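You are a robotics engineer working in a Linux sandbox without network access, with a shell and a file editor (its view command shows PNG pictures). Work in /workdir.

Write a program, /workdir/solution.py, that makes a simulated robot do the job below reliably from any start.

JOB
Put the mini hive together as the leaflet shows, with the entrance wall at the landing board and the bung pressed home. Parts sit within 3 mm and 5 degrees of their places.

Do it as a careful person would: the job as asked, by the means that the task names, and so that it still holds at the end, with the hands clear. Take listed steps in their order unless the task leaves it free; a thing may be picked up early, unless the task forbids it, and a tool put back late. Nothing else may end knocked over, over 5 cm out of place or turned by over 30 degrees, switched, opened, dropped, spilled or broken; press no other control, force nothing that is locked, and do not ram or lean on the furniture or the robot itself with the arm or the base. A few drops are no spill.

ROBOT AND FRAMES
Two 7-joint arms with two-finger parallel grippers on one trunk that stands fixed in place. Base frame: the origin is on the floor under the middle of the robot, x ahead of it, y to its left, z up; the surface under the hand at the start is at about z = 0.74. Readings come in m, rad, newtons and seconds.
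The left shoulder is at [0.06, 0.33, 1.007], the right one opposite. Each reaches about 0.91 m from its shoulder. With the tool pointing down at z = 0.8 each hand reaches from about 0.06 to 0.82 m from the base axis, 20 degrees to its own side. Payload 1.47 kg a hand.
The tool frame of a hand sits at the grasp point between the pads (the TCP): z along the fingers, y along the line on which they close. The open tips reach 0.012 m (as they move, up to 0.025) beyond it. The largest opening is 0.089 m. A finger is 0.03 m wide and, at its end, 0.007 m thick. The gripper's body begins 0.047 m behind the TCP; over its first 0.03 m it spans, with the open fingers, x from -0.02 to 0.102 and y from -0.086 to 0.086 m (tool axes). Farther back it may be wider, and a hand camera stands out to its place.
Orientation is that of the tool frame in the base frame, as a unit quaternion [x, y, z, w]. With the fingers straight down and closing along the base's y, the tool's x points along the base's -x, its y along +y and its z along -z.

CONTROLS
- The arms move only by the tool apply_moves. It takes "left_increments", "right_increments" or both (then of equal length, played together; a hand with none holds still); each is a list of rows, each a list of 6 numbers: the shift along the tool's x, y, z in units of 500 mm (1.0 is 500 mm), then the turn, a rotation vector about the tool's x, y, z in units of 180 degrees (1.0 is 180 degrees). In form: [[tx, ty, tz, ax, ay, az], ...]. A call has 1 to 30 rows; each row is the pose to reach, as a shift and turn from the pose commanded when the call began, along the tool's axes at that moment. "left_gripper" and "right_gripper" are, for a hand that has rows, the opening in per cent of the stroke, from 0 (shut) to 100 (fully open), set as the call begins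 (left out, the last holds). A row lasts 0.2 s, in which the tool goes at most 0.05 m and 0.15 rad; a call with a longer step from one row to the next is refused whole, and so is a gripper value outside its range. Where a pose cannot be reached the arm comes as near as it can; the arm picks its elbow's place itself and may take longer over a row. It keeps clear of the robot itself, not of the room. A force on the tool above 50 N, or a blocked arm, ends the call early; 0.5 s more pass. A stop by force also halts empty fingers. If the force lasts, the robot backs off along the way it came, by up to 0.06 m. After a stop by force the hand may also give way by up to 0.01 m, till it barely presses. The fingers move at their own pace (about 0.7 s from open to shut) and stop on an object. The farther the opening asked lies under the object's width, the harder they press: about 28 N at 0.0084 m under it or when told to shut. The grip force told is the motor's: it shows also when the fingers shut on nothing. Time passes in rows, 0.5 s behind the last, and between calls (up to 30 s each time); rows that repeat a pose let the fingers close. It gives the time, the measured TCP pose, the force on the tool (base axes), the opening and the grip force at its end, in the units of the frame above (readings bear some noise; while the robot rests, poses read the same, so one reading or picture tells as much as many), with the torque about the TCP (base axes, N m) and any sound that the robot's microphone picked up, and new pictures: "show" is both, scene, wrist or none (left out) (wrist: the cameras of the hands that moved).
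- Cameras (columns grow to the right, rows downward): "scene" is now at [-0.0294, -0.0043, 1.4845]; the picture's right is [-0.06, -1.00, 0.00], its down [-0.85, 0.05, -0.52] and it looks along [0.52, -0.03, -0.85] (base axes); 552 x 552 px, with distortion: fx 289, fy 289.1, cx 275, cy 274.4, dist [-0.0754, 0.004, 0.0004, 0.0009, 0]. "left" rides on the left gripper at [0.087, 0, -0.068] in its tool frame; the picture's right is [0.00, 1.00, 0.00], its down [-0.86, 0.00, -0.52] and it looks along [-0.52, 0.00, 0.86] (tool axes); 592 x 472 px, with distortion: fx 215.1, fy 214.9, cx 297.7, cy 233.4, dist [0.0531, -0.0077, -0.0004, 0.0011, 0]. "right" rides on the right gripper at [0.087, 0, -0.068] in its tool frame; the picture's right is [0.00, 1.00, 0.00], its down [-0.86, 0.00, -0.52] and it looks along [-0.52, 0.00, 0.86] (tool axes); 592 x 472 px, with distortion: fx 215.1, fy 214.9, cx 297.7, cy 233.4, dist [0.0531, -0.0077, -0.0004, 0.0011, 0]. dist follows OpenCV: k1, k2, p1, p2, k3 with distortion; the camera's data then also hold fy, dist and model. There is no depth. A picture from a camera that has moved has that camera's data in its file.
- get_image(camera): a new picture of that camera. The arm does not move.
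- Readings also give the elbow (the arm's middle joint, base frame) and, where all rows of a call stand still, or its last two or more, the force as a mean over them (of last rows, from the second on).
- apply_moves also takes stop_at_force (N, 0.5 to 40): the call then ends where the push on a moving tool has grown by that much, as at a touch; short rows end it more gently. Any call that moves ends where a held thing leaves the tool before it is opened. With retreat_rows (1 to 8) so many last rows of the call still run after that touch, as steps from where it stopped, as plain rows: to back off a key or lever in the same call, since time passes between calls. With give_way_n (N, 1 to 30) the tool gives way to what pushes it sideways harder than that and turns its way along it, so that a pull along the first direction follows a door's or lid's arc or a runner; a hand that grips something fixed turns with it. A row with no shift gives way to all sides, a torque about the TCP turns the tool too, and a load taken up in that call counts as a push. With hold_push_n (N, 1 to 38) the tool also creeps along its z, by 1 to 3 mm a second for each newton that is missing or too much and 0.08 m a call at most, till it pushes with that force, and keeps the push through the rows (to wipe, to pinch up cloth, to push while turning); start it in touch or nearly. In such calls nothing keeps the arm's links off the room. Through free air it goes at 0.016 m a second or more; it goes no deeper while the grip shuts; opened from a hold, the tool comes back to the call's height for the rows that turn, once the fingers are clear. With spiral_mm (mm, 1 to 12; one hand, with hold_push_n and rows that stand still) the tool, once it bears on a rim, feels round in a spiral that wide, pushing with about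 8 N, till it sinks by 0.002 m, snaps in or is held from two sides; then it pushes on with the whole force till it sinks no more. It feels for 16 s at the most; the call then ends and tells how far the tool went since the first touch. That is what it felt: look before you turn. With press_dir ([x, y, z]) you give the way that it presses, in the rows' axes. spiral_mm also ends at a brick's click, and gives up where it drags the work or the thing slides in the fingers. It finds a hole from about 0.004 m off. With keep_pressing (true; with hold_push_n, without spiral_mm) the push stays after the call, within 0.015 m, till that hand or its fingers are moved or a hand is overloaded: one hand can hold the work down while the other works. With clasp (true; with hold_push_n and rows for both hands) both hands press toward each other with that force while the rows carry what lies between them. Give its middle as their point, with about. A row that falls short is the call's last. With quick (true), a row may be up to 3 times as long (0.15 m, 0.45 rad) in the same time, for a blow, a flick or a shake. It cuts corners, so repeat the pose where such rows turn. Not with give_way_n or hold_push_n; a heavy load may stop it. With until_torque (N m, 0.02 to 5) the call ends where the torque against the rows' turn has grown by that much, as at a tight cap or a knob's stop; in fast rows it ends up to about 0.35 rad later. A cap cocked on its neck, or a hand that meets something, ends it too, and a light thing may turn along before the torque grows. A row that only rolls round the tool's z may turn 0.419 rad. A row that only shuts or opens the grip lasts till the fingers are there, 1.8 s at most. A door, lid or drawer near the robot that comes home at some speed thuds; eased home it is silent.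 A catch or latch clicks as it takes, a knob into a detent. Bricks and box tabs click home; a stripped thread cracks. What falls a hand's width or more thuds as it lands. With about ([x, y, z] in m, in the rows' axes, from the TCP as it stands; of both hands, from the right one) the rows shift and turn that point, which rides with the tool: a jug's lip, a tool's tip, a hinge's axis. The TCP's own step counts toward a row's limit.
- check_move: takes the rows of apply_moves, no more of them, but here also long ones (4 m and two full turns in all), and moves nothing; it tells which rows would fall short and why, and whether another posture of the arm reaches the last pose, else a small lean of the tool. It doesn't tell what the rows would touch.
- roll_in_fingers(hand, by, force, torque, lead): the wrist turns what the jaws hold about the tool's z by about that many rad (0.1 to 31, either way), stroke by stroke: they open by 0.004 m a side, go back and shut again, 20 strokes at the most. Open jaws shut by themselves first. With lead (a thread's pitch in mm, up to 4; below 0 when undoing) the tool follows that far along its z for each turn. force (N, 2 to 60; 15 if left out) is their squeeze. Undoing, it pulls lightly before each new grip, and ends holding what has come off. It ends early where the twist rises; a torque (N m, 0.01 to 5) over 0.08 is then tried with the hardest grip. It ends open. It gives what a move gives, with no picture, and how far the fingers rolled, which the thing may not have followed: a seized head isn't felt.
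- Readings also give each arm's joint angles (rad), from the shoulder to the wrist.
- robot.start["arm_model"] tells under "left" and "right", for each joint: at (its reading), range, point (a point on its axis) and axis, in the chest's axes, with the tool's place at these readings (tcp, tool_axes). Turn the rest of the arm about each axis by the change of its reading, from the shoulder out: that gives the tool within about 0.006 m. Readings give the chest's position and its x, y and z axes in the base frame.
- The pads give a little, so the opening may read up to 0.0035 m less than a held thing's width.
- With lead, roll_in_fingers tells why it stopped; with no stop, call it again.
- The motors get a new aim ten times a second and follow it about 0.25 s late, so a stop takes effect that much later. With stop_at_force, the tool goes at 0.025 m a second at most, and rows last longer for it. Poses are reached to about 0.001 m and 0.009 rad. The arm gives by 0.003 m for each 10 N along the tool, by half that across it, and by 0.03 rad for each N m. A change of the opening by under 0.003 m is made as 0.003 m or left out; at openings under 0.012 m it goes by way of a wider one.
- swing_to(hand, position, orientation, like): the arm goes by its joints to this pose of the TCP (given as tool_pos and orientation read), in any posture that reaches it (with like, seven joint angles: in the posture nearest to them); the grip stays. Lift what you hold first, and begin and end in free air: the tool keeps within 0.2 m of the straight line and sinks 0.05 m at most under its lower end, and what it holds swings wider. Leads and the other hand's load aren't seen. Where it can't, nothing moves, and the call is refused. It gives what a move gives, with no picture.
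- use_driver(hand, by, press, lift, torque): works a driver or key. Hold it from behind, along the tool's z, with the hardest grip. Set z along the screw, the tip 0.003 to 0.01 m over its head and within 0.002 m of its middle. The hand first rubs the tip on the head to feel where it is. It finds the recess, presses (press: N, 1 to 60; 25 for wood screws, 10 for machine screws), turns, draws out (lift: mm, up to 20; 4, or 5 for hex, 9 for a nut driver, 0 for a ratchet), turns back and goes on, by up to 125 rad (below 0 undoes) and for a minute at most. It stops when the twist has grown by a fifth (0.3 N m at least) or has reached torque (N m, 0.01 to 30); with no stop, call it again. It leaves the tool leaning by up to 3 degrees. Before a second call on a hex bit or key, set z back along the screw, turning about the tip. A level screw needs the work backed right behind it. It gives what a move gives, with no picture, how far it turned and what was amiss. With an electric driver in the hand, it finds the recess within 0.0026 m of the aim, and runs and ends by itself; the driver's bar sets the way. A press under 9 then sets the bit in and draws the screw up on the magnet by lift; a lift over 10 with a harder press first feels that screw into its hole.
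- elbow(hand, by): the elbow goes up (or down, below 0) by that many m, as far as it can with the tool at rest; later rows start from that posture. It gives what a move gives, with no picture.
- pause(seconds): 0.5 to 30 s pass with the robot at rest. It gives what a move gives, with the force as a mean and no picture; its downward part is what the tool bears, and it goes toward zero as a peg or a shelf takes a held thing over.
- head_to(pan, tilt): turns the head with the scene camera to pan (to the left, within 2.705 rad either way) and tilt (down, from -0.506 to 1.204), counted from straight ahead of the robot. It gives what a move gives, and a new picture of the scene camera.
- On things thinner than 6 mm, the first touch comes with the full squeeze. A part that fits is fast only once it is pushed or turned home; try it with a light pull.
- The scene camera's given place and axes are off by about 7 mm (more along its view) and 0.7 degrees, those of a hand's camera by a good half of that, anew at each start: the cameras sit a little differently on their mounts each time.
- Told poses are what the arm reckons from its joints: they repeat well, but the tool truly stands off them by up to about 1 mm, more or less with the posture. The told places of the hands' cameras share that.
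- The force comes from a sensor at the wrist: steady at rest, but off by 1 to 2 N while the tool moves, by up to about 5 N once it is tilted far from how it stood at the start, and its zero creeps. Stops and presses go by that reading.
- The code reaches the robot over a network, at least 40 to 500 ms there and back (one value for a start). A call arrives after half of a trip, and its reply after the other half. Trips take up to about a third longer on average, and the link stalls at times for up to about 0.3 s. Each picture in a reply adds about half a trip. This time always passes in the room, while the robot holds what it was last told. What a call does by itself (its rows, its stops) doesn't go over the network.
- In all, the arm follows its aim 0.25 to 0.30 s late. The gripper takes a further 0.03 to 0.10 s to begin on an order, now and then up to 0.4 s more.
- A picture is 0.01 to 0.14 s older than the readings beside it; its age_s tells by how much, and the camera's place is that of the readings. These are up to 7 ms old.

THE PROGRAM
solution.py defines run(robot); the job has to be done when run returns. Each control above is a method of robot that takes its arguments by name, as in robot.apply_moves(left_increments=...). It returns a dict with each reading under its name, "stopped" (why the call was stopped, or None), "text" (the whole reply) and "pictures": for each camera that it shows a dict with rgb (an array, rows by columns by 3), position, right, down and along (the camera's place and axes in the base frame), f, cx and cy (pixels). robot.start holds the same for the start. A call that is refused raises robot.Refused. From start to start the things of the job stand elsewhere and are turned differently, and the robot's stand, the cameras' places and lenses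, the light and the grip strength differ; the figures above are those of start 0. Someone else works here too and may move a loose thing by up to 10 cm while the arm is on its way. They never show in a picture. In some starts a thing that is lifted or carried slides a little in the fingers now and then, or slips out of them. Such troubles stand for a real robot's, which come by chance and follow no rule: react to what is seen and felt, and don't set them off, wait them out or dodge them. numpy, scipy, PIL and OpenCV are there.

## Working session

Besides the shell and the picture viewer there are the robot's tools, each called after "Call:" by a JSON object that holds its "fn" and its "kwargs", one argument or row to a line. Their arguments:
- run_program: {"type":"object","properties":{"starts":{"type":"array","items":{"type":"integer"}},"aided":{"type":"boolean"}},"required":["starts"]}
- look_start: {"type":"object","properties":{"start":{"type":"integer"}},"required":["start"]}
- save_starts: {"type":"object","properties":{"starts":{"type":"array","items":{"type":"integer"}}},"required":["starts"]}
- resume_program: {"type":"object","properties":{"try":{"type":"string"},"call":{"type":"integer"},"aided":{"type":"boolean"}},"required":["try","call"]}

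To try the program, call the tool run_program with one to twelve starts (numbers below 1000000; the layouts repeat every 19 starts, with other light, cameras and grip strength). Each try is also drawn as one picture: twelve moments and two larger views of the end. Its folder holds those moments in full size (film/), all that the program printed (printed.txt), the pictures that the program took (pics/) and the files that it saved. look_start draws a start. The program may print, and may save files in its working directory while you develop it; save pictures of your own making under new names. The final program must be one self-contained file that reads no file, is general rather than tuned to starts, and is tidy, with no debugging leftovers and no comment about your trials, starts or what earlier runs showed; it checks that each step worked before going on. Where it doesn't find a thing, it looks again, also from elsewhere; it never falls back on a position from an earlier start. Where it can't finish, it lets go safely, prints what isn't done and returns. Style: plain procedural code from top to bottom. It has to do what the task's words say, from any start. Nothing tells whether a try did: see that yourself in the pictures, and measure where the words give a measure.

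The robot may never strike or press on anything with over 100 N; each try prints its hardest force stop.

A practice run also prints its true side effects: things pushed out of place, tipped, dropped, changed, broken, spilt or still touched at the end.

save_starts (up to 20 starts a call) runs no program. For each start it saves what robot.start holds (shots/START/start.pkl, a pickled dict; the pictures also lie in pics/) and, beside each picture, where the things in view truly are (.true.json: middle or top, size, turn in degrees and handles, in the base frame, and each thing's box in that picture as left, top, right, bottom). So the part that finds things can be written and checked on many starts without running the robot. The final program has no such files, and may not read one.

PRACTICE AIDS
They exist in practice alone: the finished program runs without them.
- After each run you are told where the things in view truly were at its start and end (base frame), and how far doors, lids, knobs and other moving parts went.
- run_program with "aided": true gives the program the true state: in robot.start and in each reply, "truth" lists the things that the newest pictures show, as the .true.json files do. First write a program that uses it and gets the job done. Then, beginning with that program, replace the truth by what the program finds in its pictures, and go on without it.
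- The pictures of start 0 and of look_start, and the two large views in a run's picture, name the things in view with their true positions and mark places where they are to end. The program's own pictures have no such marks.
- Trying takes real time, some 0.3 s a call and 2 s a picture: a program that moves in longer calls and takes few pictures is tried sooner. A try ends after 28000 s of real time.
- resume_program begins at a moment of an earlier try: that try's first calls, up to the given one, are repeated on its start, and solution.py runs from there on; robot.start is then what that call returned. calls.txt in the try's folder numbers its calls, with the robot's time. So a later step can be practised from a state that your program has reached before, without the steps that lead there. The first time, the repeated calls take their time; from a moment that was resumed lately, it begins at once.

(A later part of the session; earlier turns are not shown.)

```bash
cd /workdir; cat src/e_plan.py
```

```text
# ---------------------------------------------------------------- planning

HANDS = ("left", "right")
SIDE = {"left": 1, "right": -1}
OTHER = {"left": "right", "right": "left"}

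# Space that the arms keep out of, in the work board's frame: the table, and what is beside and behind it.
ROOM = [box((-220, 600), both(520), (-80, -10)), box((-10, 600), (-560, -490), (-10, 1200)),
        box((540, 600), both(560), (-10, 1200)),
        solid([(x, y, z) for x, z in ((210, -10), (210, 120), (310, 280), (600, 280), (600, -10)) for y in both(520)])]
# The same in the base frame: the robot's neck and the other arm's foot.
OWN_BODY = {hand: [box((-200, 20), both(50), (0, 1560)), box((-20, 140), (-250 * s, -410 * s), (700, 1100))]
            for hand, s in SIDE.items()}
KIT_SPACE = [box((-160, 180), (-410, 430), (0, 130))]
TRAVEL_HEIGHT = 0.22


def arm_chain(job, hand, angles):
    """For many postures at once: the tool's pose, and a point and the axis of every joint."""
    model = job["arms"][hand]
    frame = np.tile(job["chest"], (len(angles), 1, 1))
    points, axes = [], []
    for k, (point, axis) in enumerate(zip(np.array(model["point"]), unit(np.array(model["axis"])))):
        points.append(frame[:, :3, :3] @ point + frame[:, :3, 3])
        axes.append(frame[:, :3, :3] @ axis)
        step = np.tile(np.eye(4), (len(angles), 1, 1))
        step[:, :3, :3] = Rotation.from_rotvec(np.outer(angles[:, k] - model["at"][k], axis)).as_matrix()
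        step[:, :3, 3] = point - step[:, :3, :3] @ point
        frame = frame @ step
    tool = shift(*model["tcp"])
    tool[:3, :3] = Rotation.from_matrix(np.array(model["tool_axes"]).T).as_matrix()
    return frame @ tool, np.stack(points, 1), np.stack(axes, 1)


def follow(job, hand, angles, goals, rounds):
    """Bring postures to the goals by the least joint motion, as the arm itself does."""
    for _ in range(rounds):
        tools, points, axes = arm_chain(job, hand, angles)
        slopes = np.concatenate([np.cross(axes, tools[:, None, :3, 3] - points), axes], 2)
        square = slopes.transpose(0, 2, 1) @ slopes + 2e-5 * np.eye(6)
        step = (slopes @ np.linalg.solve(square, pose_errors(tools, goals)[..., None]))[..., 0]
        angles = angles + step / np.maximum(1, abs(step).max(1, keepdims=True) / 0.3)
    return angles


def postures_for(job, hand, goals):
    """Elbow-up postures for each goal, with the elbow swung to several sides. Also gives each one's goal."""
    swings = (-0.6, -0.2, 0.2, 0.6)
    index = np.repeat(np.arange(len(goals)), len(swings))
    model, swing = job["arms"][hand], np.tile(swings, len(goals))
    toward = goals[index, :3, 3] - 0.25 * goals[index, :3, 2] - placed(job["chest"], np.array(model["point"][0]))
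    sense = np.sign(model["axis"][0][2])
    angles = np.zeros((len(index), 7)) + (0, 0.3, 0, 1.7, 0, 1.2, 0)
    angles[:, 0], angles[:, 2] = sense * np.arctan2(toward[:, 1], toward[:, 0]) + 1.5 * swing, -1.5 * swing
    tools, _, axes = arm_chain(job, hand, angles)
    wanted = goals[index, :3, 0]
    angles[:, 6] = np.arctan2((np.cross(tools[:, :3, 0], wanted) * axes[:, 6]).sum(1), (tools[:, :3, 0] * wanted).sum(1))
    angles = follow(job, hand, angles, goals[index], 20)
    angles[:, ::2] = (angles[:, ::2] + np.pi) % (2 * np.pi) - np.pi
    return angles, index


def on_board(job, points):
    return placed(np.linalg.inv(job["world"]["things"]["board"]["pose"]), points)


def room_gap(job, hand, points):
    """How far each point is from the room, the trunk and the other arm."""
    tool, joints, _ = (v[0] for v in arm_chain(job, OTHER[hand], np.array([job["reading"][OTHER[hand] + "_joint angles"]])))
    bones = [joints[0], joints[3], joints[5], placed(tool, -0.1 * Z), placed(tool, CAMERA_SPOT), placed(tool, -0.03 * Z)]
    arm = np.concatenate([np.linspace(a, b, 6) for a, b in zip(bones, bones[1:])])
    to_arm = np.linalg.norm(points[..., None, :] - arm, axis=-1).min(-1) - 0.07
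    return np.min([gap_to(ROOM, on_board(job, points)), gap_to(OWN_BODY[hand], points), to_arm], axis=0)


def strain(job, hand, angles, goals=None):
    """How awkward each posture is: near a joint's end, stretched, twisted, with a low elbow or close to the room.

    With goals, the tool has to be there; without, it has to be well above the kit.
    """
    tools, points, axes = arm_chain(job, hand, angles)
    ranges = np.array(job["arms"][hand]["range"])
    play = np.minimum(angles - ranges[:, 0], ranges[:, 1] - angles).min(1)
    elbow, wrist = points[:, 3], points[:, 5]
    bend = wrist + axes[:, 4] * ((elbow - wrist) * axes[:, 4]).sum(1, keepdims=True)
    links = np.stack([elbow, wrist] + [bend + k * (wrist - bend) for k in (0.1, 0.3, 0.5, 0.75)], 1)
    gap = np.minimum(room_gap(job, hand, links), gap_to(KIT_SPACE, on_board(job, links))).min(1) - 0.06
    body = np.stack([tools[:, :3] @ (x, 0, z, 1) for x, z in ((0.09, -0.08), (0, -0.1), (0, -0.17), (0, 0))], 1)
    cost = ((0.5 - play).clip(0) / 0.25) ** 2 + ((1.15 - angles[:, 3]).clip(0) / 0.2) ** 2
    cost += ((0.08 - gap).clip(0) / 0.04) ** 2 + ((points[:, 0, 2] + 0.15 - elbow[:, 2]).clip(0) / 0.1) ** 2
    cost += ((abs(angles[:, [0, 2]]).max(1) - 1.9).clip(0) / 0.25) ** 2
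    barred = (play < 0.12) | (angles[:, 3] < 0.55) | (gap < 0.015) | (room_gap(job, hand, body[:, :3]).min(1) < 0.04)
    if goals is None:
        barred |= np.minimum(room_gap(job, hand, body), gap_to(KIT_SPACE, on_board(job, body))).min(1) < 0.05
    else:
        barred |= abs(pose_errors(tools, goals)).max(1) > 0.002
    return np.where(barred, np.inf, cost)


def between(a, b, part):
    """The poses that lie this part of the way from poses a to poses b."""
    errors, out = pose_errors(a, b) * part, a.copy()
    out[:, :3, 3] += errors[:, :3]
    out[:, :3, :3] = Rotation.from_rotvec(errors[:, 3:]).as_matrix() @ a[:, :3, :3]
    return out


def rehearse(job, hand, angles, cost, starts, ends):
    """Follow straight legs in thought; gives the postures at their ends and the worst strain so far."""
    angles, cost, live = angles.copy(), cost.copy(), np.isfinite(cost)
    if live.any():
        count = int((abs(pose_errors(starts[live], ends[live])) / np.repeat((0.05, 0.2), 3)).max()) + 1
        for k in range(1, count + 1):
            goals = between(starts[live], ends[live], k / count)
            angles[live] = follow(job, hand, angles[live], goals, 4)
            cost[live] = np.maximum(cost[live], strain(job, hand, angles[live], goals))
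    return angles, cost


def best_route(job, hand, routes, extra):
    """Of routes of tool poses with extra costs: the best one's cost, its index and its first posture.

    The posture is None where the tool can glide straight to the route's beginning.
    """
    now, count = np.array(job["reading"][hand + "_joint angles"]), len(routes)
    here = np.tile(job["aim"][hand], (count, 1, 1))
    glided, glide_cost = rehearse(job, hand, np.tile(now, (count, 1)), np.zeros(count), here, routes[:, 0])
    swung, index = postures_for(job, hand, routes[:, 0])
    swing_cost = strain(job, hand, swung, routes[index, 0])
    for part in np.arange(0.1, 1, 0.1):
        swing_cost[np.isinf(strain(job, hand, now + part * (swung - now)))] = np.inf
    first, cost, index = np.r_[glided, swung], np.r_[glide_cost, swing_cost], np.r_[np.arange(count), index]
    angles = first
    for leg in range(1, routes.shape[1]):
        angles, cost = rehearse(job, hand, angles, cost, routes[index, leg - 1], routes[index, leg])
    cost += np.asarray(extra)[index] + 0.15 * np.linalg.norm(first - now, axis=1) + 1.5 * (np.arange(len(first)) >= count)
    best = cost.argmin()
    return cost[best], index[best], first[best] if best >= count else None


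def hand_points(opening):
    solids = gripper_solids(opening) + CAMERA_BODY + WRIST_BODY
    return np.concatenate([edges_of(s, 9 * MM)[:, 0] for s in solids] + [corners_of(solids)])


def hand_gaps(tools, opening, bodies):
    """How far the gripper stays from the bodies at each of these tool poses, up to 20 mm."""
    points = np.einsum("nij,pj->npi", tools[:, :3, :3], hand_points(opening)) + tools[:, None, :3, 3]
    gaps = np.full(points.shape[:2], 0.02)
    for solids, pose in bodies:
        local = placed(np.linalg.inv(pose), points)
        corners = corners_of(solids)
        near = ((local > corners.min(0) - 0.02) & (local < corners.max(0) + 0.02)).all(-1)
        gaps[near] = np.minimum(gaps[near], gap_to(solids, local[near]))
    return gaps.min(1)


def pinch(tip, inward, across, lean, width):
    """The tool's pose with its fingertips at tip (mm), closing along across and leaning about that line from inward."""
    fingers = Rotation.from_rotvec(across * lean).apply(inward)
    tool = shift(*(np.array(tip) * MM - tip_reach(width) * fingers))
    tool[:3, :3] = np.array([np.cross(across, fingers), across, fingers]).T
    return tool


# A hold is the middle of an edge, the way into the part from there, the line on which the fingers close,
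# the width there, how deep the fingers may go, and how far off the middle they may go when they lean (mm).
HOLDS = {
    "entrance wall": [((4, 0, 105), -Z, X, 18, (36, 29), (0, 25, 50))],
    "plain long wall": [((-4, 0, 105), -Z, X, 18, (36, 29), (0, 25, 50))],
    "short wall": [((0, 0, 105), -Z, Y, 10, (34, 25), (0, 15, 28))],
    "wax frame": [((0, 0, 94), -Z, Y, 16, (22, 15), (0, 12, 22))],
    "frame feeder": [((0, 0, 94), -Z, Y, 16, (11,), (0, 12, 22))],
    "crown board": [((0, 49.2 * s, 22), -Z, Y, 14, (12.5,), (0,)) for s in (-1, 1)],
    "hive roof": [((0, 0, 82), -Z, X, 16, (15,), (0,))],
}
# Holds that serve only to stand a fallen part up again: at its ends, its ledge, its bars or its ears.
EARS = [((60 * s, 8 * t, 88), -t * Y, Z, 12, (13,), ()) for s in (-1, 1) for t in (-1, 1)]
SPARE_HOLDS = {
    "entrance wall": [((13, y, 88.5), -X, Z, 19, (7,), ()) for y in (-32, -16, 0, 16, 32)]
    + [((0, 85.6 * s, 40), -s * Y, X, 10, (34,), (0,)) for s in (-1, 1)],
    "plain long wall": [((-13, y, 88.5), X, Z, 19, (7,), ()) for y in (-32, -16, 0, 16, 32)]
    + [((0, 85.6 * s, 40), -s * Y, X, 10, (34,), (0,)) for s in (-1, 1)],
    "short wall": [((55.6 * s, 0, 60), -s * X, Y, 10, (34,), (0, 20)) for s in (-1, 1)],
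    "wax frame": [((41 * s, 10 * t, 48), -t * Y, X, 6, (7,), (0, -12)) for s in (-1, 1) for t in (-1, 1)]
    + [((44 * s, 0, 45), -s * X, Y, 20, (24,), (0,)) for s in (-1, 1)] + EARS,
    "frame feeder": [((44 * s, 0, 45), -s * X, Y, 22, (28,), (0,)) for s in (-1, 1)] + EARS,
}


def grips_at(holds):
    """Grips as (cost, the tool's pose on the part, the way in which it leaves the part, the width between the pads)."""
    grips, leans = [], (0, 12, -12, 24, -24, 34, -34, 43, -43, 51, -51, 58, -58, 65, -65)
    for edge, inward, across, width, depths, offsets in holds:
        for lean, sense, deep, offset in itertools.product(leans if offsets else (0,), (-1, 1), depths, offsets or (0,)):
            if lean or not offset:
                tip = edge + offset * np.sign(lean) * np.cross(inward, across) + (deep - 16 * np.sin(abs(lean) * DEG)) * inward
                cost = (lean / 20) ** 2 + (offset / 18) ** 2 + 0.1 * (depths[0] - deep)
                grips.append((cost, pinch(tip, inward, sense * across, sense * lean * DEG, width * MM), -inward, width * MM))
    return grips


def grips_for(kind, pose):
    """The grips with which a part that lies at this pose can be set into the hive."""
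    grips = grips_at(HOLDS.get(kind, []))
    if kind == "entrance gate":
        if abs(pose[2, 0]) > 0.7:
            grips += grips_at([((2 * s, 0, 22), -s * X, Y, 70, (3.2,), (0, -8)) for s in (-1, 1)])
        for lean, side in itertools.product(np.array((16, 22, 30, 38, 46)) * DEG, (-1, 1)):
            tip = np.array([side * (7.5 - 16 * np.cos(lean)), 0, 24 + 13 * np.tan(lean) - 16 * np.sin(lean)])
            grips.append(((lean / DEG - 26) ** 2 / 100, pinch(tip, -Z, side * Y, -lean, 0.07), Z, 0.07))
    elif kind == "cork bung":
        level = unit(np.cross(Z, pose[2, :3]))
        lines = (level, -level) if pose[2, 2] < np.cos(10 * DEG) else [turn(Z * a * DEG)[:3, 0] for a in range(0, 360, 45)]
        for across, lean, deep in itertools.product(lines, np.arange(-56, 57, 14) * DEG, (11, 8.5)):
            uphill = -np.sign(lean) * turn(across * lean)[:3, :3] @ np.cross(across, Z)
            tip = (19 - deep + 5 * np.sin(abs(lean))) * Z + 10 * uphill
            grips.append((5 * lean ** 2 + 0.8 * (11 - deep), pinch(tip, -Z, across, lean, 0.036), pose[2, :3], 0.036))
    return grips


def seats_of(world, name):
    """Where a part belongs, and the poses in which it fits there just as well."""
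    kind, _, place = PARTS[name]
    seat = world["things"]["hive floor"]["pose"] @ shift(*np.array(place) * MM)
    if kind == "cork bung":
        seat = world["things"]["crown board"]["pose"] @ shift(z=1.5 * MM)
        return [seat @ turn(Z * a * DEG) for a in range(0, 360, 45)]
    return [seat] if "wall" in kind and kind != "short wall" else [seat, seat @ turn(Z * np.pi)]


def carry_height(name):
    """The height over the board at which a part's foot clears all that is on its way."""
    return {"entrance gate": 0.06, "cork bung": 0.169, "hive roof": 0.169}.get(name, 0.147)


def at_least(world, pose, height):
    """The pose, raised if need be to this height over the board."""
    return raised(pose, max(world["things"]["board"]["pose"][2, 3] + height - pose[2, 3], 0))


def lift_height(world, name, tool, goal):
    """The TCP's height at which a part can be turned and carried from where it lies to over its goal."""
    part, board = world["things"][name], world["things"]["board"]["pose"]
    x, y = twist_between(board, part["pose"])[:2]
    clear = carry_height(name) if x < -0.04 and abs(y) < 0.07 and goal[2, 2] > 0.99 else max(carry_height(name), 0.147)
    drop = max((pose @ tool)[2, 3] - placed(pose, corners_of(part["shape"]["solids"]))[:, 2].min() for pose in (part["pose"], goal))
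    return max(board[2, 3] + clear + drop + 0.025 * tilted(part["pose"]), (part["pose"] @ tool)[2, 3] + 0.04)


def way_gaps(tools, outs, opening, bodies):
    """How far the gripper stays from the bodies at these poses, and on its way out to those and then up."""
    gaps, aslant = hand_gaps(tools, opening, bodies), (outs - tools)[:, 2, 3] < 0.044
    for poses in ((tools + outs) / 2, outs, raised(outs, 0.04), raised(outs, 0.08)):
        gaps[aslant] = np.minimum(gaps[aslant], hand_gaps(poses[aslant], opening, bodies) + 0.002)
    return gaps


def plan_move(job, name, hand, grips, goals, extra):
    """Choose among grips of one width, goals with extra costs, and the arm's postures. None if there is no way."""
    world, part, width = job["world"], job["world"]["things"][name], grips[0][3]
    lies, tools = part["pose"], np.array([tool for _, tool, _, _ in grips])
    outs = np.array([shift(*0.045 * out) @ tool for _, tool, out, _ in grips])
    others = bodies_of(world, [name]) + [(ROOM, world["things"]["board"]["pose"])]
    clear = np.minimum(way_gaps(lies @ tools, lies @ outs, min(width + 0.014, 0.086), others),
                       hand_gaps(tools, width + 0.008, [(part["shape"]["solids"], np.eye(4))]) + 0.003)
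    g, k = np.nonzero(np.outer(clear > 0.0005, np.ones(len(goals))))
    wrists = placed(np.linalg.inv(world["things"]["board"]["pose"]), (goals[k] @ tools[g] @ shift(z=-0.25))[:, :3, 3])
    chosen = np.random.default_rng(0).permutation(np.flatnonzero(gap_to(KIT_SPACE + ROOM, wrists) > 0.04))[:1000]
    g, k = g[chosen], k[chosen]
    gaps = np.minimum(clear[g], way_gaps(goals[k] @ tools[g], goals[k] @ outs[g], width, others))
    g, k, gaps = g[gaps > 0.0005], k[gaps > 0.0005], gaps[gaps > 0.0005]
    if not len(g):
        return None
    routes = []
    for tool, out, goal in zip(tools[g], outs[g], goals[k]):
        height = lift_height(world, name, tool, goal)
        routes.append([at_least(world, lies @ out, TRAVEL_HEIGHT), lies @ tool, at_height(lies @ tool, height),
                       at_height(goal @ tool, height), goal @ tool, at_least(world, goal @ out, TRAVEL_HEIGHT)])
    costs = np.array([grip[0] for grip in grips])[g] + extra[k] + ((0.008 - gaps).clip(0) / 0.004) ** 2
    cost, best, posture = best_route(job, hand, np.array(routes), costs)
    _, tool, out, _ = grips[g[best]]
    plan = {"cost": cost, "hand": hand, "posture": posture, "entry": routes[best][0], "lift": routes[best][2][2, 3],
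            "tool": tool, "out": out, "width": width, "goal": goals[k[best]]}
    return plan if np.isfinite(cost) else None


def swivels(start, ends):
    return np.linalg.norm(pose_errors(np.tile(start, (len(ends), 1, 1)), ends)[:, 3:], axis=1)


def plan_setting_in(job, name, hand):
    lies, seats = job["world"]["things"][name]["pose"], np.array(seats_of(job["world"], name))
    turns = swivels(lies, seats)
    handy = (turns < max(100 * DEG, turns.min() + 0.2)) | (tilted(lies) and name != "cork bung")
    plan = plan_move(job, name, hand, grips_for(PARTS[name][0], lies), seats[handy], turns[handy] ** 2)
    return plan and {**plan, "swivel": np.linalg.inv(seats[0]) @ plan["goal"]}


def plan_standing_up(job, name, hand):
    """Plan to stand a part on a free patch of the board, for a better grip. The thin gate is laid flat instead."""
    world, kind = job["world"], PARTS[name][0]
    board, lies, body = world["things"]["board"]["pose"], world["things"][name]["pose"], world["things"][name]["shape"]
    rests = [shift(z=0.002) @ turn(s * Y * np.pi / 2) for s in (-1, 1)] if kind == "entrance gate" else [np.eye(4)]
    goals = np.array([board @ shift(*spot) @ turn(Z * a * DEG) @ rest
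                      for spot in grid((0.16, 0.42, 0), 0.02) for a in range(0, 360, 30) for rest in rests])
    points = np.einsum("nij,pj->npi", goals[:, :3, :3], body["edges"][::8, 0]) + goals[:, None, :3, 3]
    free = (abs(on_board(job, points)[..., :2]) < (0.175, 0.435)).all((1, 2))
    for solids, pose in bodies_of(world, ("board", name)) + [(SHAPES["board"]["solids"][1:], board)]:
        gaps = gap_to(solids, placed(np.linalg.inv(pose), points[free])).min(1)
        free[free] = gaps > (0.005 if pose is board else 0.03)
    goals = goals[free]
    extra = np.linalg.norm((goals - lies)[:, :3, 3], axis=1) / 0.1 + swivels(lies, goals) ** 2
    extra += np.min([swivels(seat, goals) for seat in seats_of(world, name)], axis=0) ** 2
    grips = grips_for(kind, lies) + grips_at(SPARE_HOLDS.get(kind, []))
    plans = [plan_move(job, name, hand, [grip for grip in grips if grip[3] == width], goals, extra) for width in {grip[3] for grip in grips}]
    return min(filter(None, plans), key=lambda plan: plan["cost"], default=None)
```

```bash
cd /workdir; cat src/f_motion.py src/g_look.py
```

```text
# ---------------------------------------------------------------- moving

class Mishap(Exception):
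    """A step went wrong."""


def tool_of(job, hand):
    tool = shift(*job["reading"][hand + "_tool_pos"])
    tool[:3, :3] = Rotation.from_quat(job["reading"][hand + "_orientation"]).as_matrix()
    return tool


def opening_of(job, hand):
    return job["reading"][hand + "_gripper_width"]


def move(job, hand, poses, **options):
    """Take the tool through these poses, a row each. Returns why it stopped early, or None."""
    for k in range(0, len(poses), 30):
        rows = [(twist_between(job["aim"][hand], p) / np.repeat((0.5, np.pi), 3)).tolist() for p in poses[k:k + 30]]
        job["reading"] = job["robot"].apply_moves(**{hand + "_increments": rows}, **options)
        job["snapped"] |= "snap" in job["reading"]["text"]
        # Rows count from the commanded pose, which is not told: it is the last row, unless the tool stands clearly off that.
        last = poses[k:k + 30][-1]
        errors = error_between(last, tool_of(job, hand))
        job["aim"][hand] = nudged(last, errors * (abs(errors) > np.repeat((0.8 * MM, 0.45 * DEG), 3)))
        if job["reading"]["stopped"]:
            return job["reading"]["stopped"]
    return None


def line(start, end, step, turn_step=0.12):
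    """Poses along a straight line, after start and up to end."""
    errors = error_between(start, end)
    count = int(max(np.linalg.norm(errors[:3]) / step, np.linalg.norm(errors[3:]) / turn_step) - 1e-6) + 1
    return [between(start[None], end[None], k / count)[0] for k in range(1, count + 1)]


def glide(job, hand, goal, step=0.04, opening=None, via=None):
    """Go straight to a pose, or by way of another, with nothing in the way."""
    start = job["aim"][hand]
    poses = line(start, goal, step) if via is None else line(start, via, step) + line(via, goal, step)
    stopped = move(job, hand, poses, **({} if opening is None else fingers_to(hand, opening)))
    if not stopped and apart(job["aim"][hand], goal, 1.6, 0.8):
        stopped = move(job, hand, line(job["aim"][hand], goal, step))
    if stopped or apart(job["aim"][hand], goal, 7, 3):
        raise Mishap(f"the {hand} hand did not get where it should: {stopped or 'out of reach'}")


def fingers_to(hand, opening):
    return {hand + "_gripper": float(np.clip(100 * opening / FULL_OPENING, 0, 100))}


def set_fingers(job, hand, opening):
    move(job, hand, [job["aim"][hand]], **fingers_to(hand, opening))


def feel(job, hand, goal, step, force):
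    """Go straight to a pose, or till the hand feels that force. True at a touch."""
    return move(job, hand, line(job["aim"][hand], goal, step), stop_at_force=force) is not None


def lower(job, hand, height, step, force):
    return feel(job, hand, at_height(job["aim"][hand], height), step, force)


def settle(job, hand, goal, point, length, mm):
    """Bring a point that rides with the tool, and a line of this length through it, within mm of their goal.

    The arm makes no step under about 1 mm or half a degree, but each detour leaves a new small error.
    """
    aim = goal
    for _ in range(8):
        errors = error_between(tool_of(job, hand) @ shift(*point), goal @ shift(*point))
        wrong = abs(errors) * (1, 1, 0, 0, 0, length / 2) > np.array((1, 1, 1, 1, 1, 0.75)) * mm * MM
        if not wrong.any():
            break
        aim = nudged(aim, 0.5 * errors * wrong)
        glide(job, hand, aim, via=nudged(aim, np.sign(errors) * wrong * np.repeat((2.4 * MM, 1.1 * DEG), 3)))


def rise(job, hand):
    above = at_least(job["world"], job["aim"][hand], TRAVEL_HEIGHT)
    if apart(job["aim"][hand], above, 3, 1):
        glide(job, hand, above)


def travel(job, hand, goal, posture):
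    """Go through free air: straight, or by the joints where a posture is given. False if the arm refuses."""
    if posture is None:
        glide(job, hand, goal)
        return True
    orientation = Rotation.from_matrix(goal[:3, :3]).as_quat().tolist()
    try:
        job["reading"] = job["robot"].swing_to(hand=hand, position=goal[:3, 3].tolist(), orientation=orientation, like=posture.tolist())
    except job["robot"].Refused:
        return False
    job["aim"][hand] = tool_of(job, hand)
    if job["reading"]["stopped"]:
        raise Mishap(f"the {hand} arm was stopped: {job['reading']['stopped']}")
    return True


def travel_to_one_of(job, hand, goals, extra):
    """Go to the handiest of these poses, all well above the kit. False if none can be reached."""
    extra = np.array(extra, float)
    for _ in range(4):
        cost, k, posture = best_route(job, hand, np.array(goals)[:, None], extra)
        if np.isfinite(cost) and travel(job, hand, goals[k], posture):
            return True
        extra[k] = np.inf
    return False


def park(job, hand):
    """Bring a hand out of the other's way and out of the head camera's view."""
    if job["post"][hand] != "parked":
        rise(job, hand)
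        spot = shift(0.22, 0.47 * SIDE[hand], 1.08) @ turn(Y * np.pi)
        if not travel_to_one_of(job, hand, [spot @ turn(Z * k * 45 * DEG) for k in range(8)], np.zeros(8)):
            raise Mishap(f"the {hand} hand finds no way to its parking place")
        job["post"][hand] = "parked"


def watch(job, hand):
    """Post a hand where its camera sees the hive and the space over it from the side, or else park it."""
    if job["post"][hand] != "watching":
        rise(job, hand)
        hive, side, goals, extra = job["world"]["things"]["hive floor"]["pose"], SIDE[hand], [], []
        for bearing, distance, (lean, spin) in itertools.product((42, 52, 62), (0.35, 0.39), ((20, 50), (30, 45), (40, 55), (50, 30))):
            goals.append(hive @ turn(-Z * side * bearing * DEG) @ shift(x=-distance, z=0.3) @ turn(Y * (180 - lean) * DEG)
                         @ turn(-Z * side * spin * DEG) @ shift(*-CAMERA_SPOT))
            extra.append(((bearing - 48) / 12) ** 2 + 30 * distance)
        if travel_to_one_of(job, hand, goals, extra):
            set_fingers(job, hand, 0)
            job["post"][hand] = "watching"
        else:
            park(job, hand)


def take_turn(job, hand, wait=park):
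    """Give the space over the board to this hand."""
    wait(job, OTHER[hand])
    job["post"][hand] = "working"
    rise(job, hand)


# ---------------------------------------------------------------- looking about

# Views for the left hand, mirrored for the right: the spot on the board, the heading and the slant.
SURVEY = ((0.03, 0.05, -30, 48), (-0.06, 0.16, 0, 10), (0.02, 0.24, 35, 31), (-0.03, 0.1, 95, 20),
          (0.05, 0.05, 60, 31), (0, 0.1, 10, 31), (0.05, 0, -60, 20))


def look(job, camera):
    hands = [(gripper_solids(opening_of(job, hand)) + CAMERA_BODY * (hand != camera), tool_of(job, hand)) for hand in HANDS]
    view = new_view(job["robot"].get_image(camera=camera)["pictures"][camera], camera, hands)
    if camera in HANDS:
        # Counted from the tool's reading, what is seen lies where the tool will find it.
        view["told"][:3, 3] = placed(tool_of(job, camera), CAMERA_SPOT)
    return view


def look_at(job, hand, target, heading, slant):
    """A view of a point from about this heading and slant (degrees), or None if it is out of reach."""
    goals, extra = [], []
    for more_heading, more_slant, back in itertools.product((0, -25, 25, -50, 50), (0, -14, 14), (0, 0.05)):
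        tool = turn(Z * (heading + more_heading) * DEG) @ turn(Y * (180 + CAMERA_SLANT - slant - more_slant) * DEG)
        sight = tool[:3, :3] @ turn(-Y * CAMERA_SLANT * DEG)[:3, 2]
        lens = tool[:3, :3] @ CAMERA_SPOT
        height = job["world"]["things"]["board"]["pose"][2, 3] + TRAVEL_HEIGHT + lens[2] - target[2]
        tool[:3, 3] = target + sight * height / sight[2] - lens - back * X
        goals.append(tool)
        extra.append((more_heading / 20) ** 2 + (more_slant / 10) ** 2 + 20 * back)
    return look(job, hand) if travel_to_one_of(job, hand, goals, extra) else None


def borne_out(rating, least=0.55):
    return rating[0] > least and rating[1] > 8


def find_kit(job):
    """Find the work board roughly, with the head camera."""
    world = {"mount": job["world"]["mount"], "things": {"kit": {"shape": packed_kit()}}}
    poses = [shift(0.5, 0, TABLE_HEIGHT + 0.01) @ turn(Z * a * DEG) for a in range(-30, 31, 3)]
    view = new_view(job["reading"]["pictures"]["scene"], "scene")
    for pan, tilt in ((0, 1.0), (-0.3, 0.9), (0.3, 0.9), (0, 0.7)):
        if borne_out(search(world, [view], "kit", poses, grid((0.24, 0.36, 0), 0.008), doubt(10, (1, 1, 3))), 0.68):
            return world
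        for hand in HANDS:
            glide(job, hand, shift(0.22, 0.47 * SIDE[hand], 1.08) @ turn(Y * np.pi))
        job["reading"] = job["robot"].head_to(pan=pan, tilt=tilt)
        view = look(job, "scene")
    raise Mishap("the kit is not to be seen")


def survey(job):
    """Find the kit, and from several views of it how each hand's camera sits on its mount."""
    world, kit_world = job["world"], find_kit(job)
    kit, views = kit_world["things"]["kit"], []
    kit["pose"] = upright(kit["pose"], TABLE_HEIGHT + 0.01)
    world["things"]["board"] = {"shape": SHAPES["board"], "pose": kit["pose"]}
    for hand in ("right", "left"):
        take_turn(job, hand)
        side, seen = SIDE[hand], 0
        for x, y, heading, slant in SURVEY:
            view = seen < 4 and look_at(job, hand, placed(kit["pose"], np.array([x, y * side, 0.05])), heading * side, slant)
            if not view:
                continue
            known, reach = kit["pose"], 0.02 if views else 0.036
            rating = search(kit_world, [view], "kit", [known @ turn(Z * a * DEG) for a in (-2, 0, 2)], grid((reach, reach, 0.016), 0.004), doubt(10, 1.5), 3, 3)
            if borne_out(rating, 0.68):
                known = known if views else kit["pose"]
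                view["own"] = np.linalg.inv(view["told"]) @ known @ np.linalg.inv(kit["pose"]) @ view["told"]
                views.append(view)
                seen += 1
            kit["pose"] = known
        if seen < 3:
            raise Mishap(f"the {hand} hand's camera does not show the kit")
    fit(kit_world, views, {"kit": doubt(10, 1.5)}, (3, 3, 3), HANDS, [(view, doubt(0.5, 0.07)) for view in views])
    world["things"]["board"]["pose"] = board = upright(kit["pose"], kit["pose"][2, 3])
    world["things"]["hive floor"] = {"shape": SHAPES["hive floor"], "pose": board @ JIG}
    for name, (kind, holder, _) in PARTS.items():
        if holder:
            world["things"][name] = {"shape": SHAPES[kind], "pose": board @ shift(*np.array(holder) * MM)}
    for name in ("hive roof", "crown board", "cork bung"):
        world["things"][name] = {"shape": SHAPES[name], "pose": board}
        if not borne_out(locate(world, views[1::2], name, board, (0.24, 0.5, 0))):
            find_again(job, name)


def locate(world, views, name, spot, reach):
    """Search the pictures for a loose part that rests within reach of a spot; returns how well it fits."""
    board = world["things"]["board"]["pose"]
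    rest = upright(spot, board[2, 3])
    if name == "cork bung":
        poses = [raised(rest, -0.003)] + [raised(rest, 0.007) @ turn(Z * a * DEG) @ turn(Y * tilt * DEG) @ shift(z=-0.0095)
                                          for tilt in (40, 80) for a in range(0, 360, 45)]
        step, firm = 0.005, doubt(8, (20, 20, 1), shift(z=0.01))
    else:
        poses = [rest @ turn(Z * a * DEG) for a in range(0, 360 if len(seats_of(world, name)) == 1 else 180, 5)]
        step, firm = 0.008, doubt((8, 8, 3), (2, 2, 5))
    shifts, size = grid(reach, step), world["things"][name]["shape"]["high"][:2].min()
    shifts = shifts[gap_to(ROOM[:1], placed(np.linalg.inv(board), rest[:3, 3] + shifts)) < 0.015]
    for solids, pose in bodies_of(world, ("board", name)):
        shifts = shifts[gap_to(solids, placed(np.linalg.inv(pose), rest[:3, 3] + 5 * MM * Z + shifts)) > max(size - 0.01, 0.015)]
    rating = search(world, views, name, poses, shifts, firm, 3)
    return find_bung_tilt(world, views) if name == "cork bung" else rating


def find_bung_tilt(world, views):
    """The bung's outline hardly shows its tilt: try many about its middle, and favour those in which it can rest."""
    bung, middle, results = world["things"]["cork bung"], shift(z=0.0095), []
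    spot, corners = shift(*(bung["pose"] @ middle)[:3, 3]), corners_of(bung["shape"]["solids"])
    ground, back = SHAPES["board"]["solids"] + ROOM, np.linalg.inv(world["things"]["board"]["pose"])
    for tilt, heading in [(0, 0), *itertools.product((15, 30, 45, 60, 85), range(0, 360, 45))]:
        bung["pose"] = spot @ turn(Z * heading * DEG) @ turn(Y * tilt * DEG) @ np.linalg.inv(middle)
        share, amount = fit(world, views, {"cork bung": doubt(3, (10, 10, 1) if tilt else 0.1, middle)})["cork bung"]
        afloat = abs(gap_to(ground, placed(back @ bung["pose"], corners)).min())
        results.append(((share - 20 * afloat + 0.04 * (tilt == 0), amount), bung["pose"]))
    rating, bung["pose"] = max(results, key=lambda r: r[0])
    return rating


def find_again(job, name):
    """Look for a part from several sides: around where it was, then all over the board."""
    world, part = job["world"], job["world"]["things"][name]
    board, last = world["things"]["board"]["pose"], part["pose"]
    for spot, reach in [(upright(last, board[2, 3]), 0.15)] + [(board @ shift(y=y), 0.24) for y in (-0.28, 0, 0.28)]:
        hand = "left" if spot[1, 3] > 0 else "right"
        take_turn(job, hand)
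        set_fingers(job, hand, FULL_OPENING)
        views = list(filter(None, [look_at(job, hand, spot[:3, 3], *angles) for angles in ((0, 12), (-50, 28), (50, 28))]))
        if views and PARTS[name][0] not in PAINTS:
            if borne_out(locate(world, views, name, spot, (reach, reach, 0)), 0.55 if name == "cork bung" else 0.72):
                return
        if views and name != "cork bung" and borne_out(search_tumbled(world, views, name, spot, reach), 0.62):
            return
    part["pose"] = last
    raise Mishap(f"the {name} is not to be seen")
```

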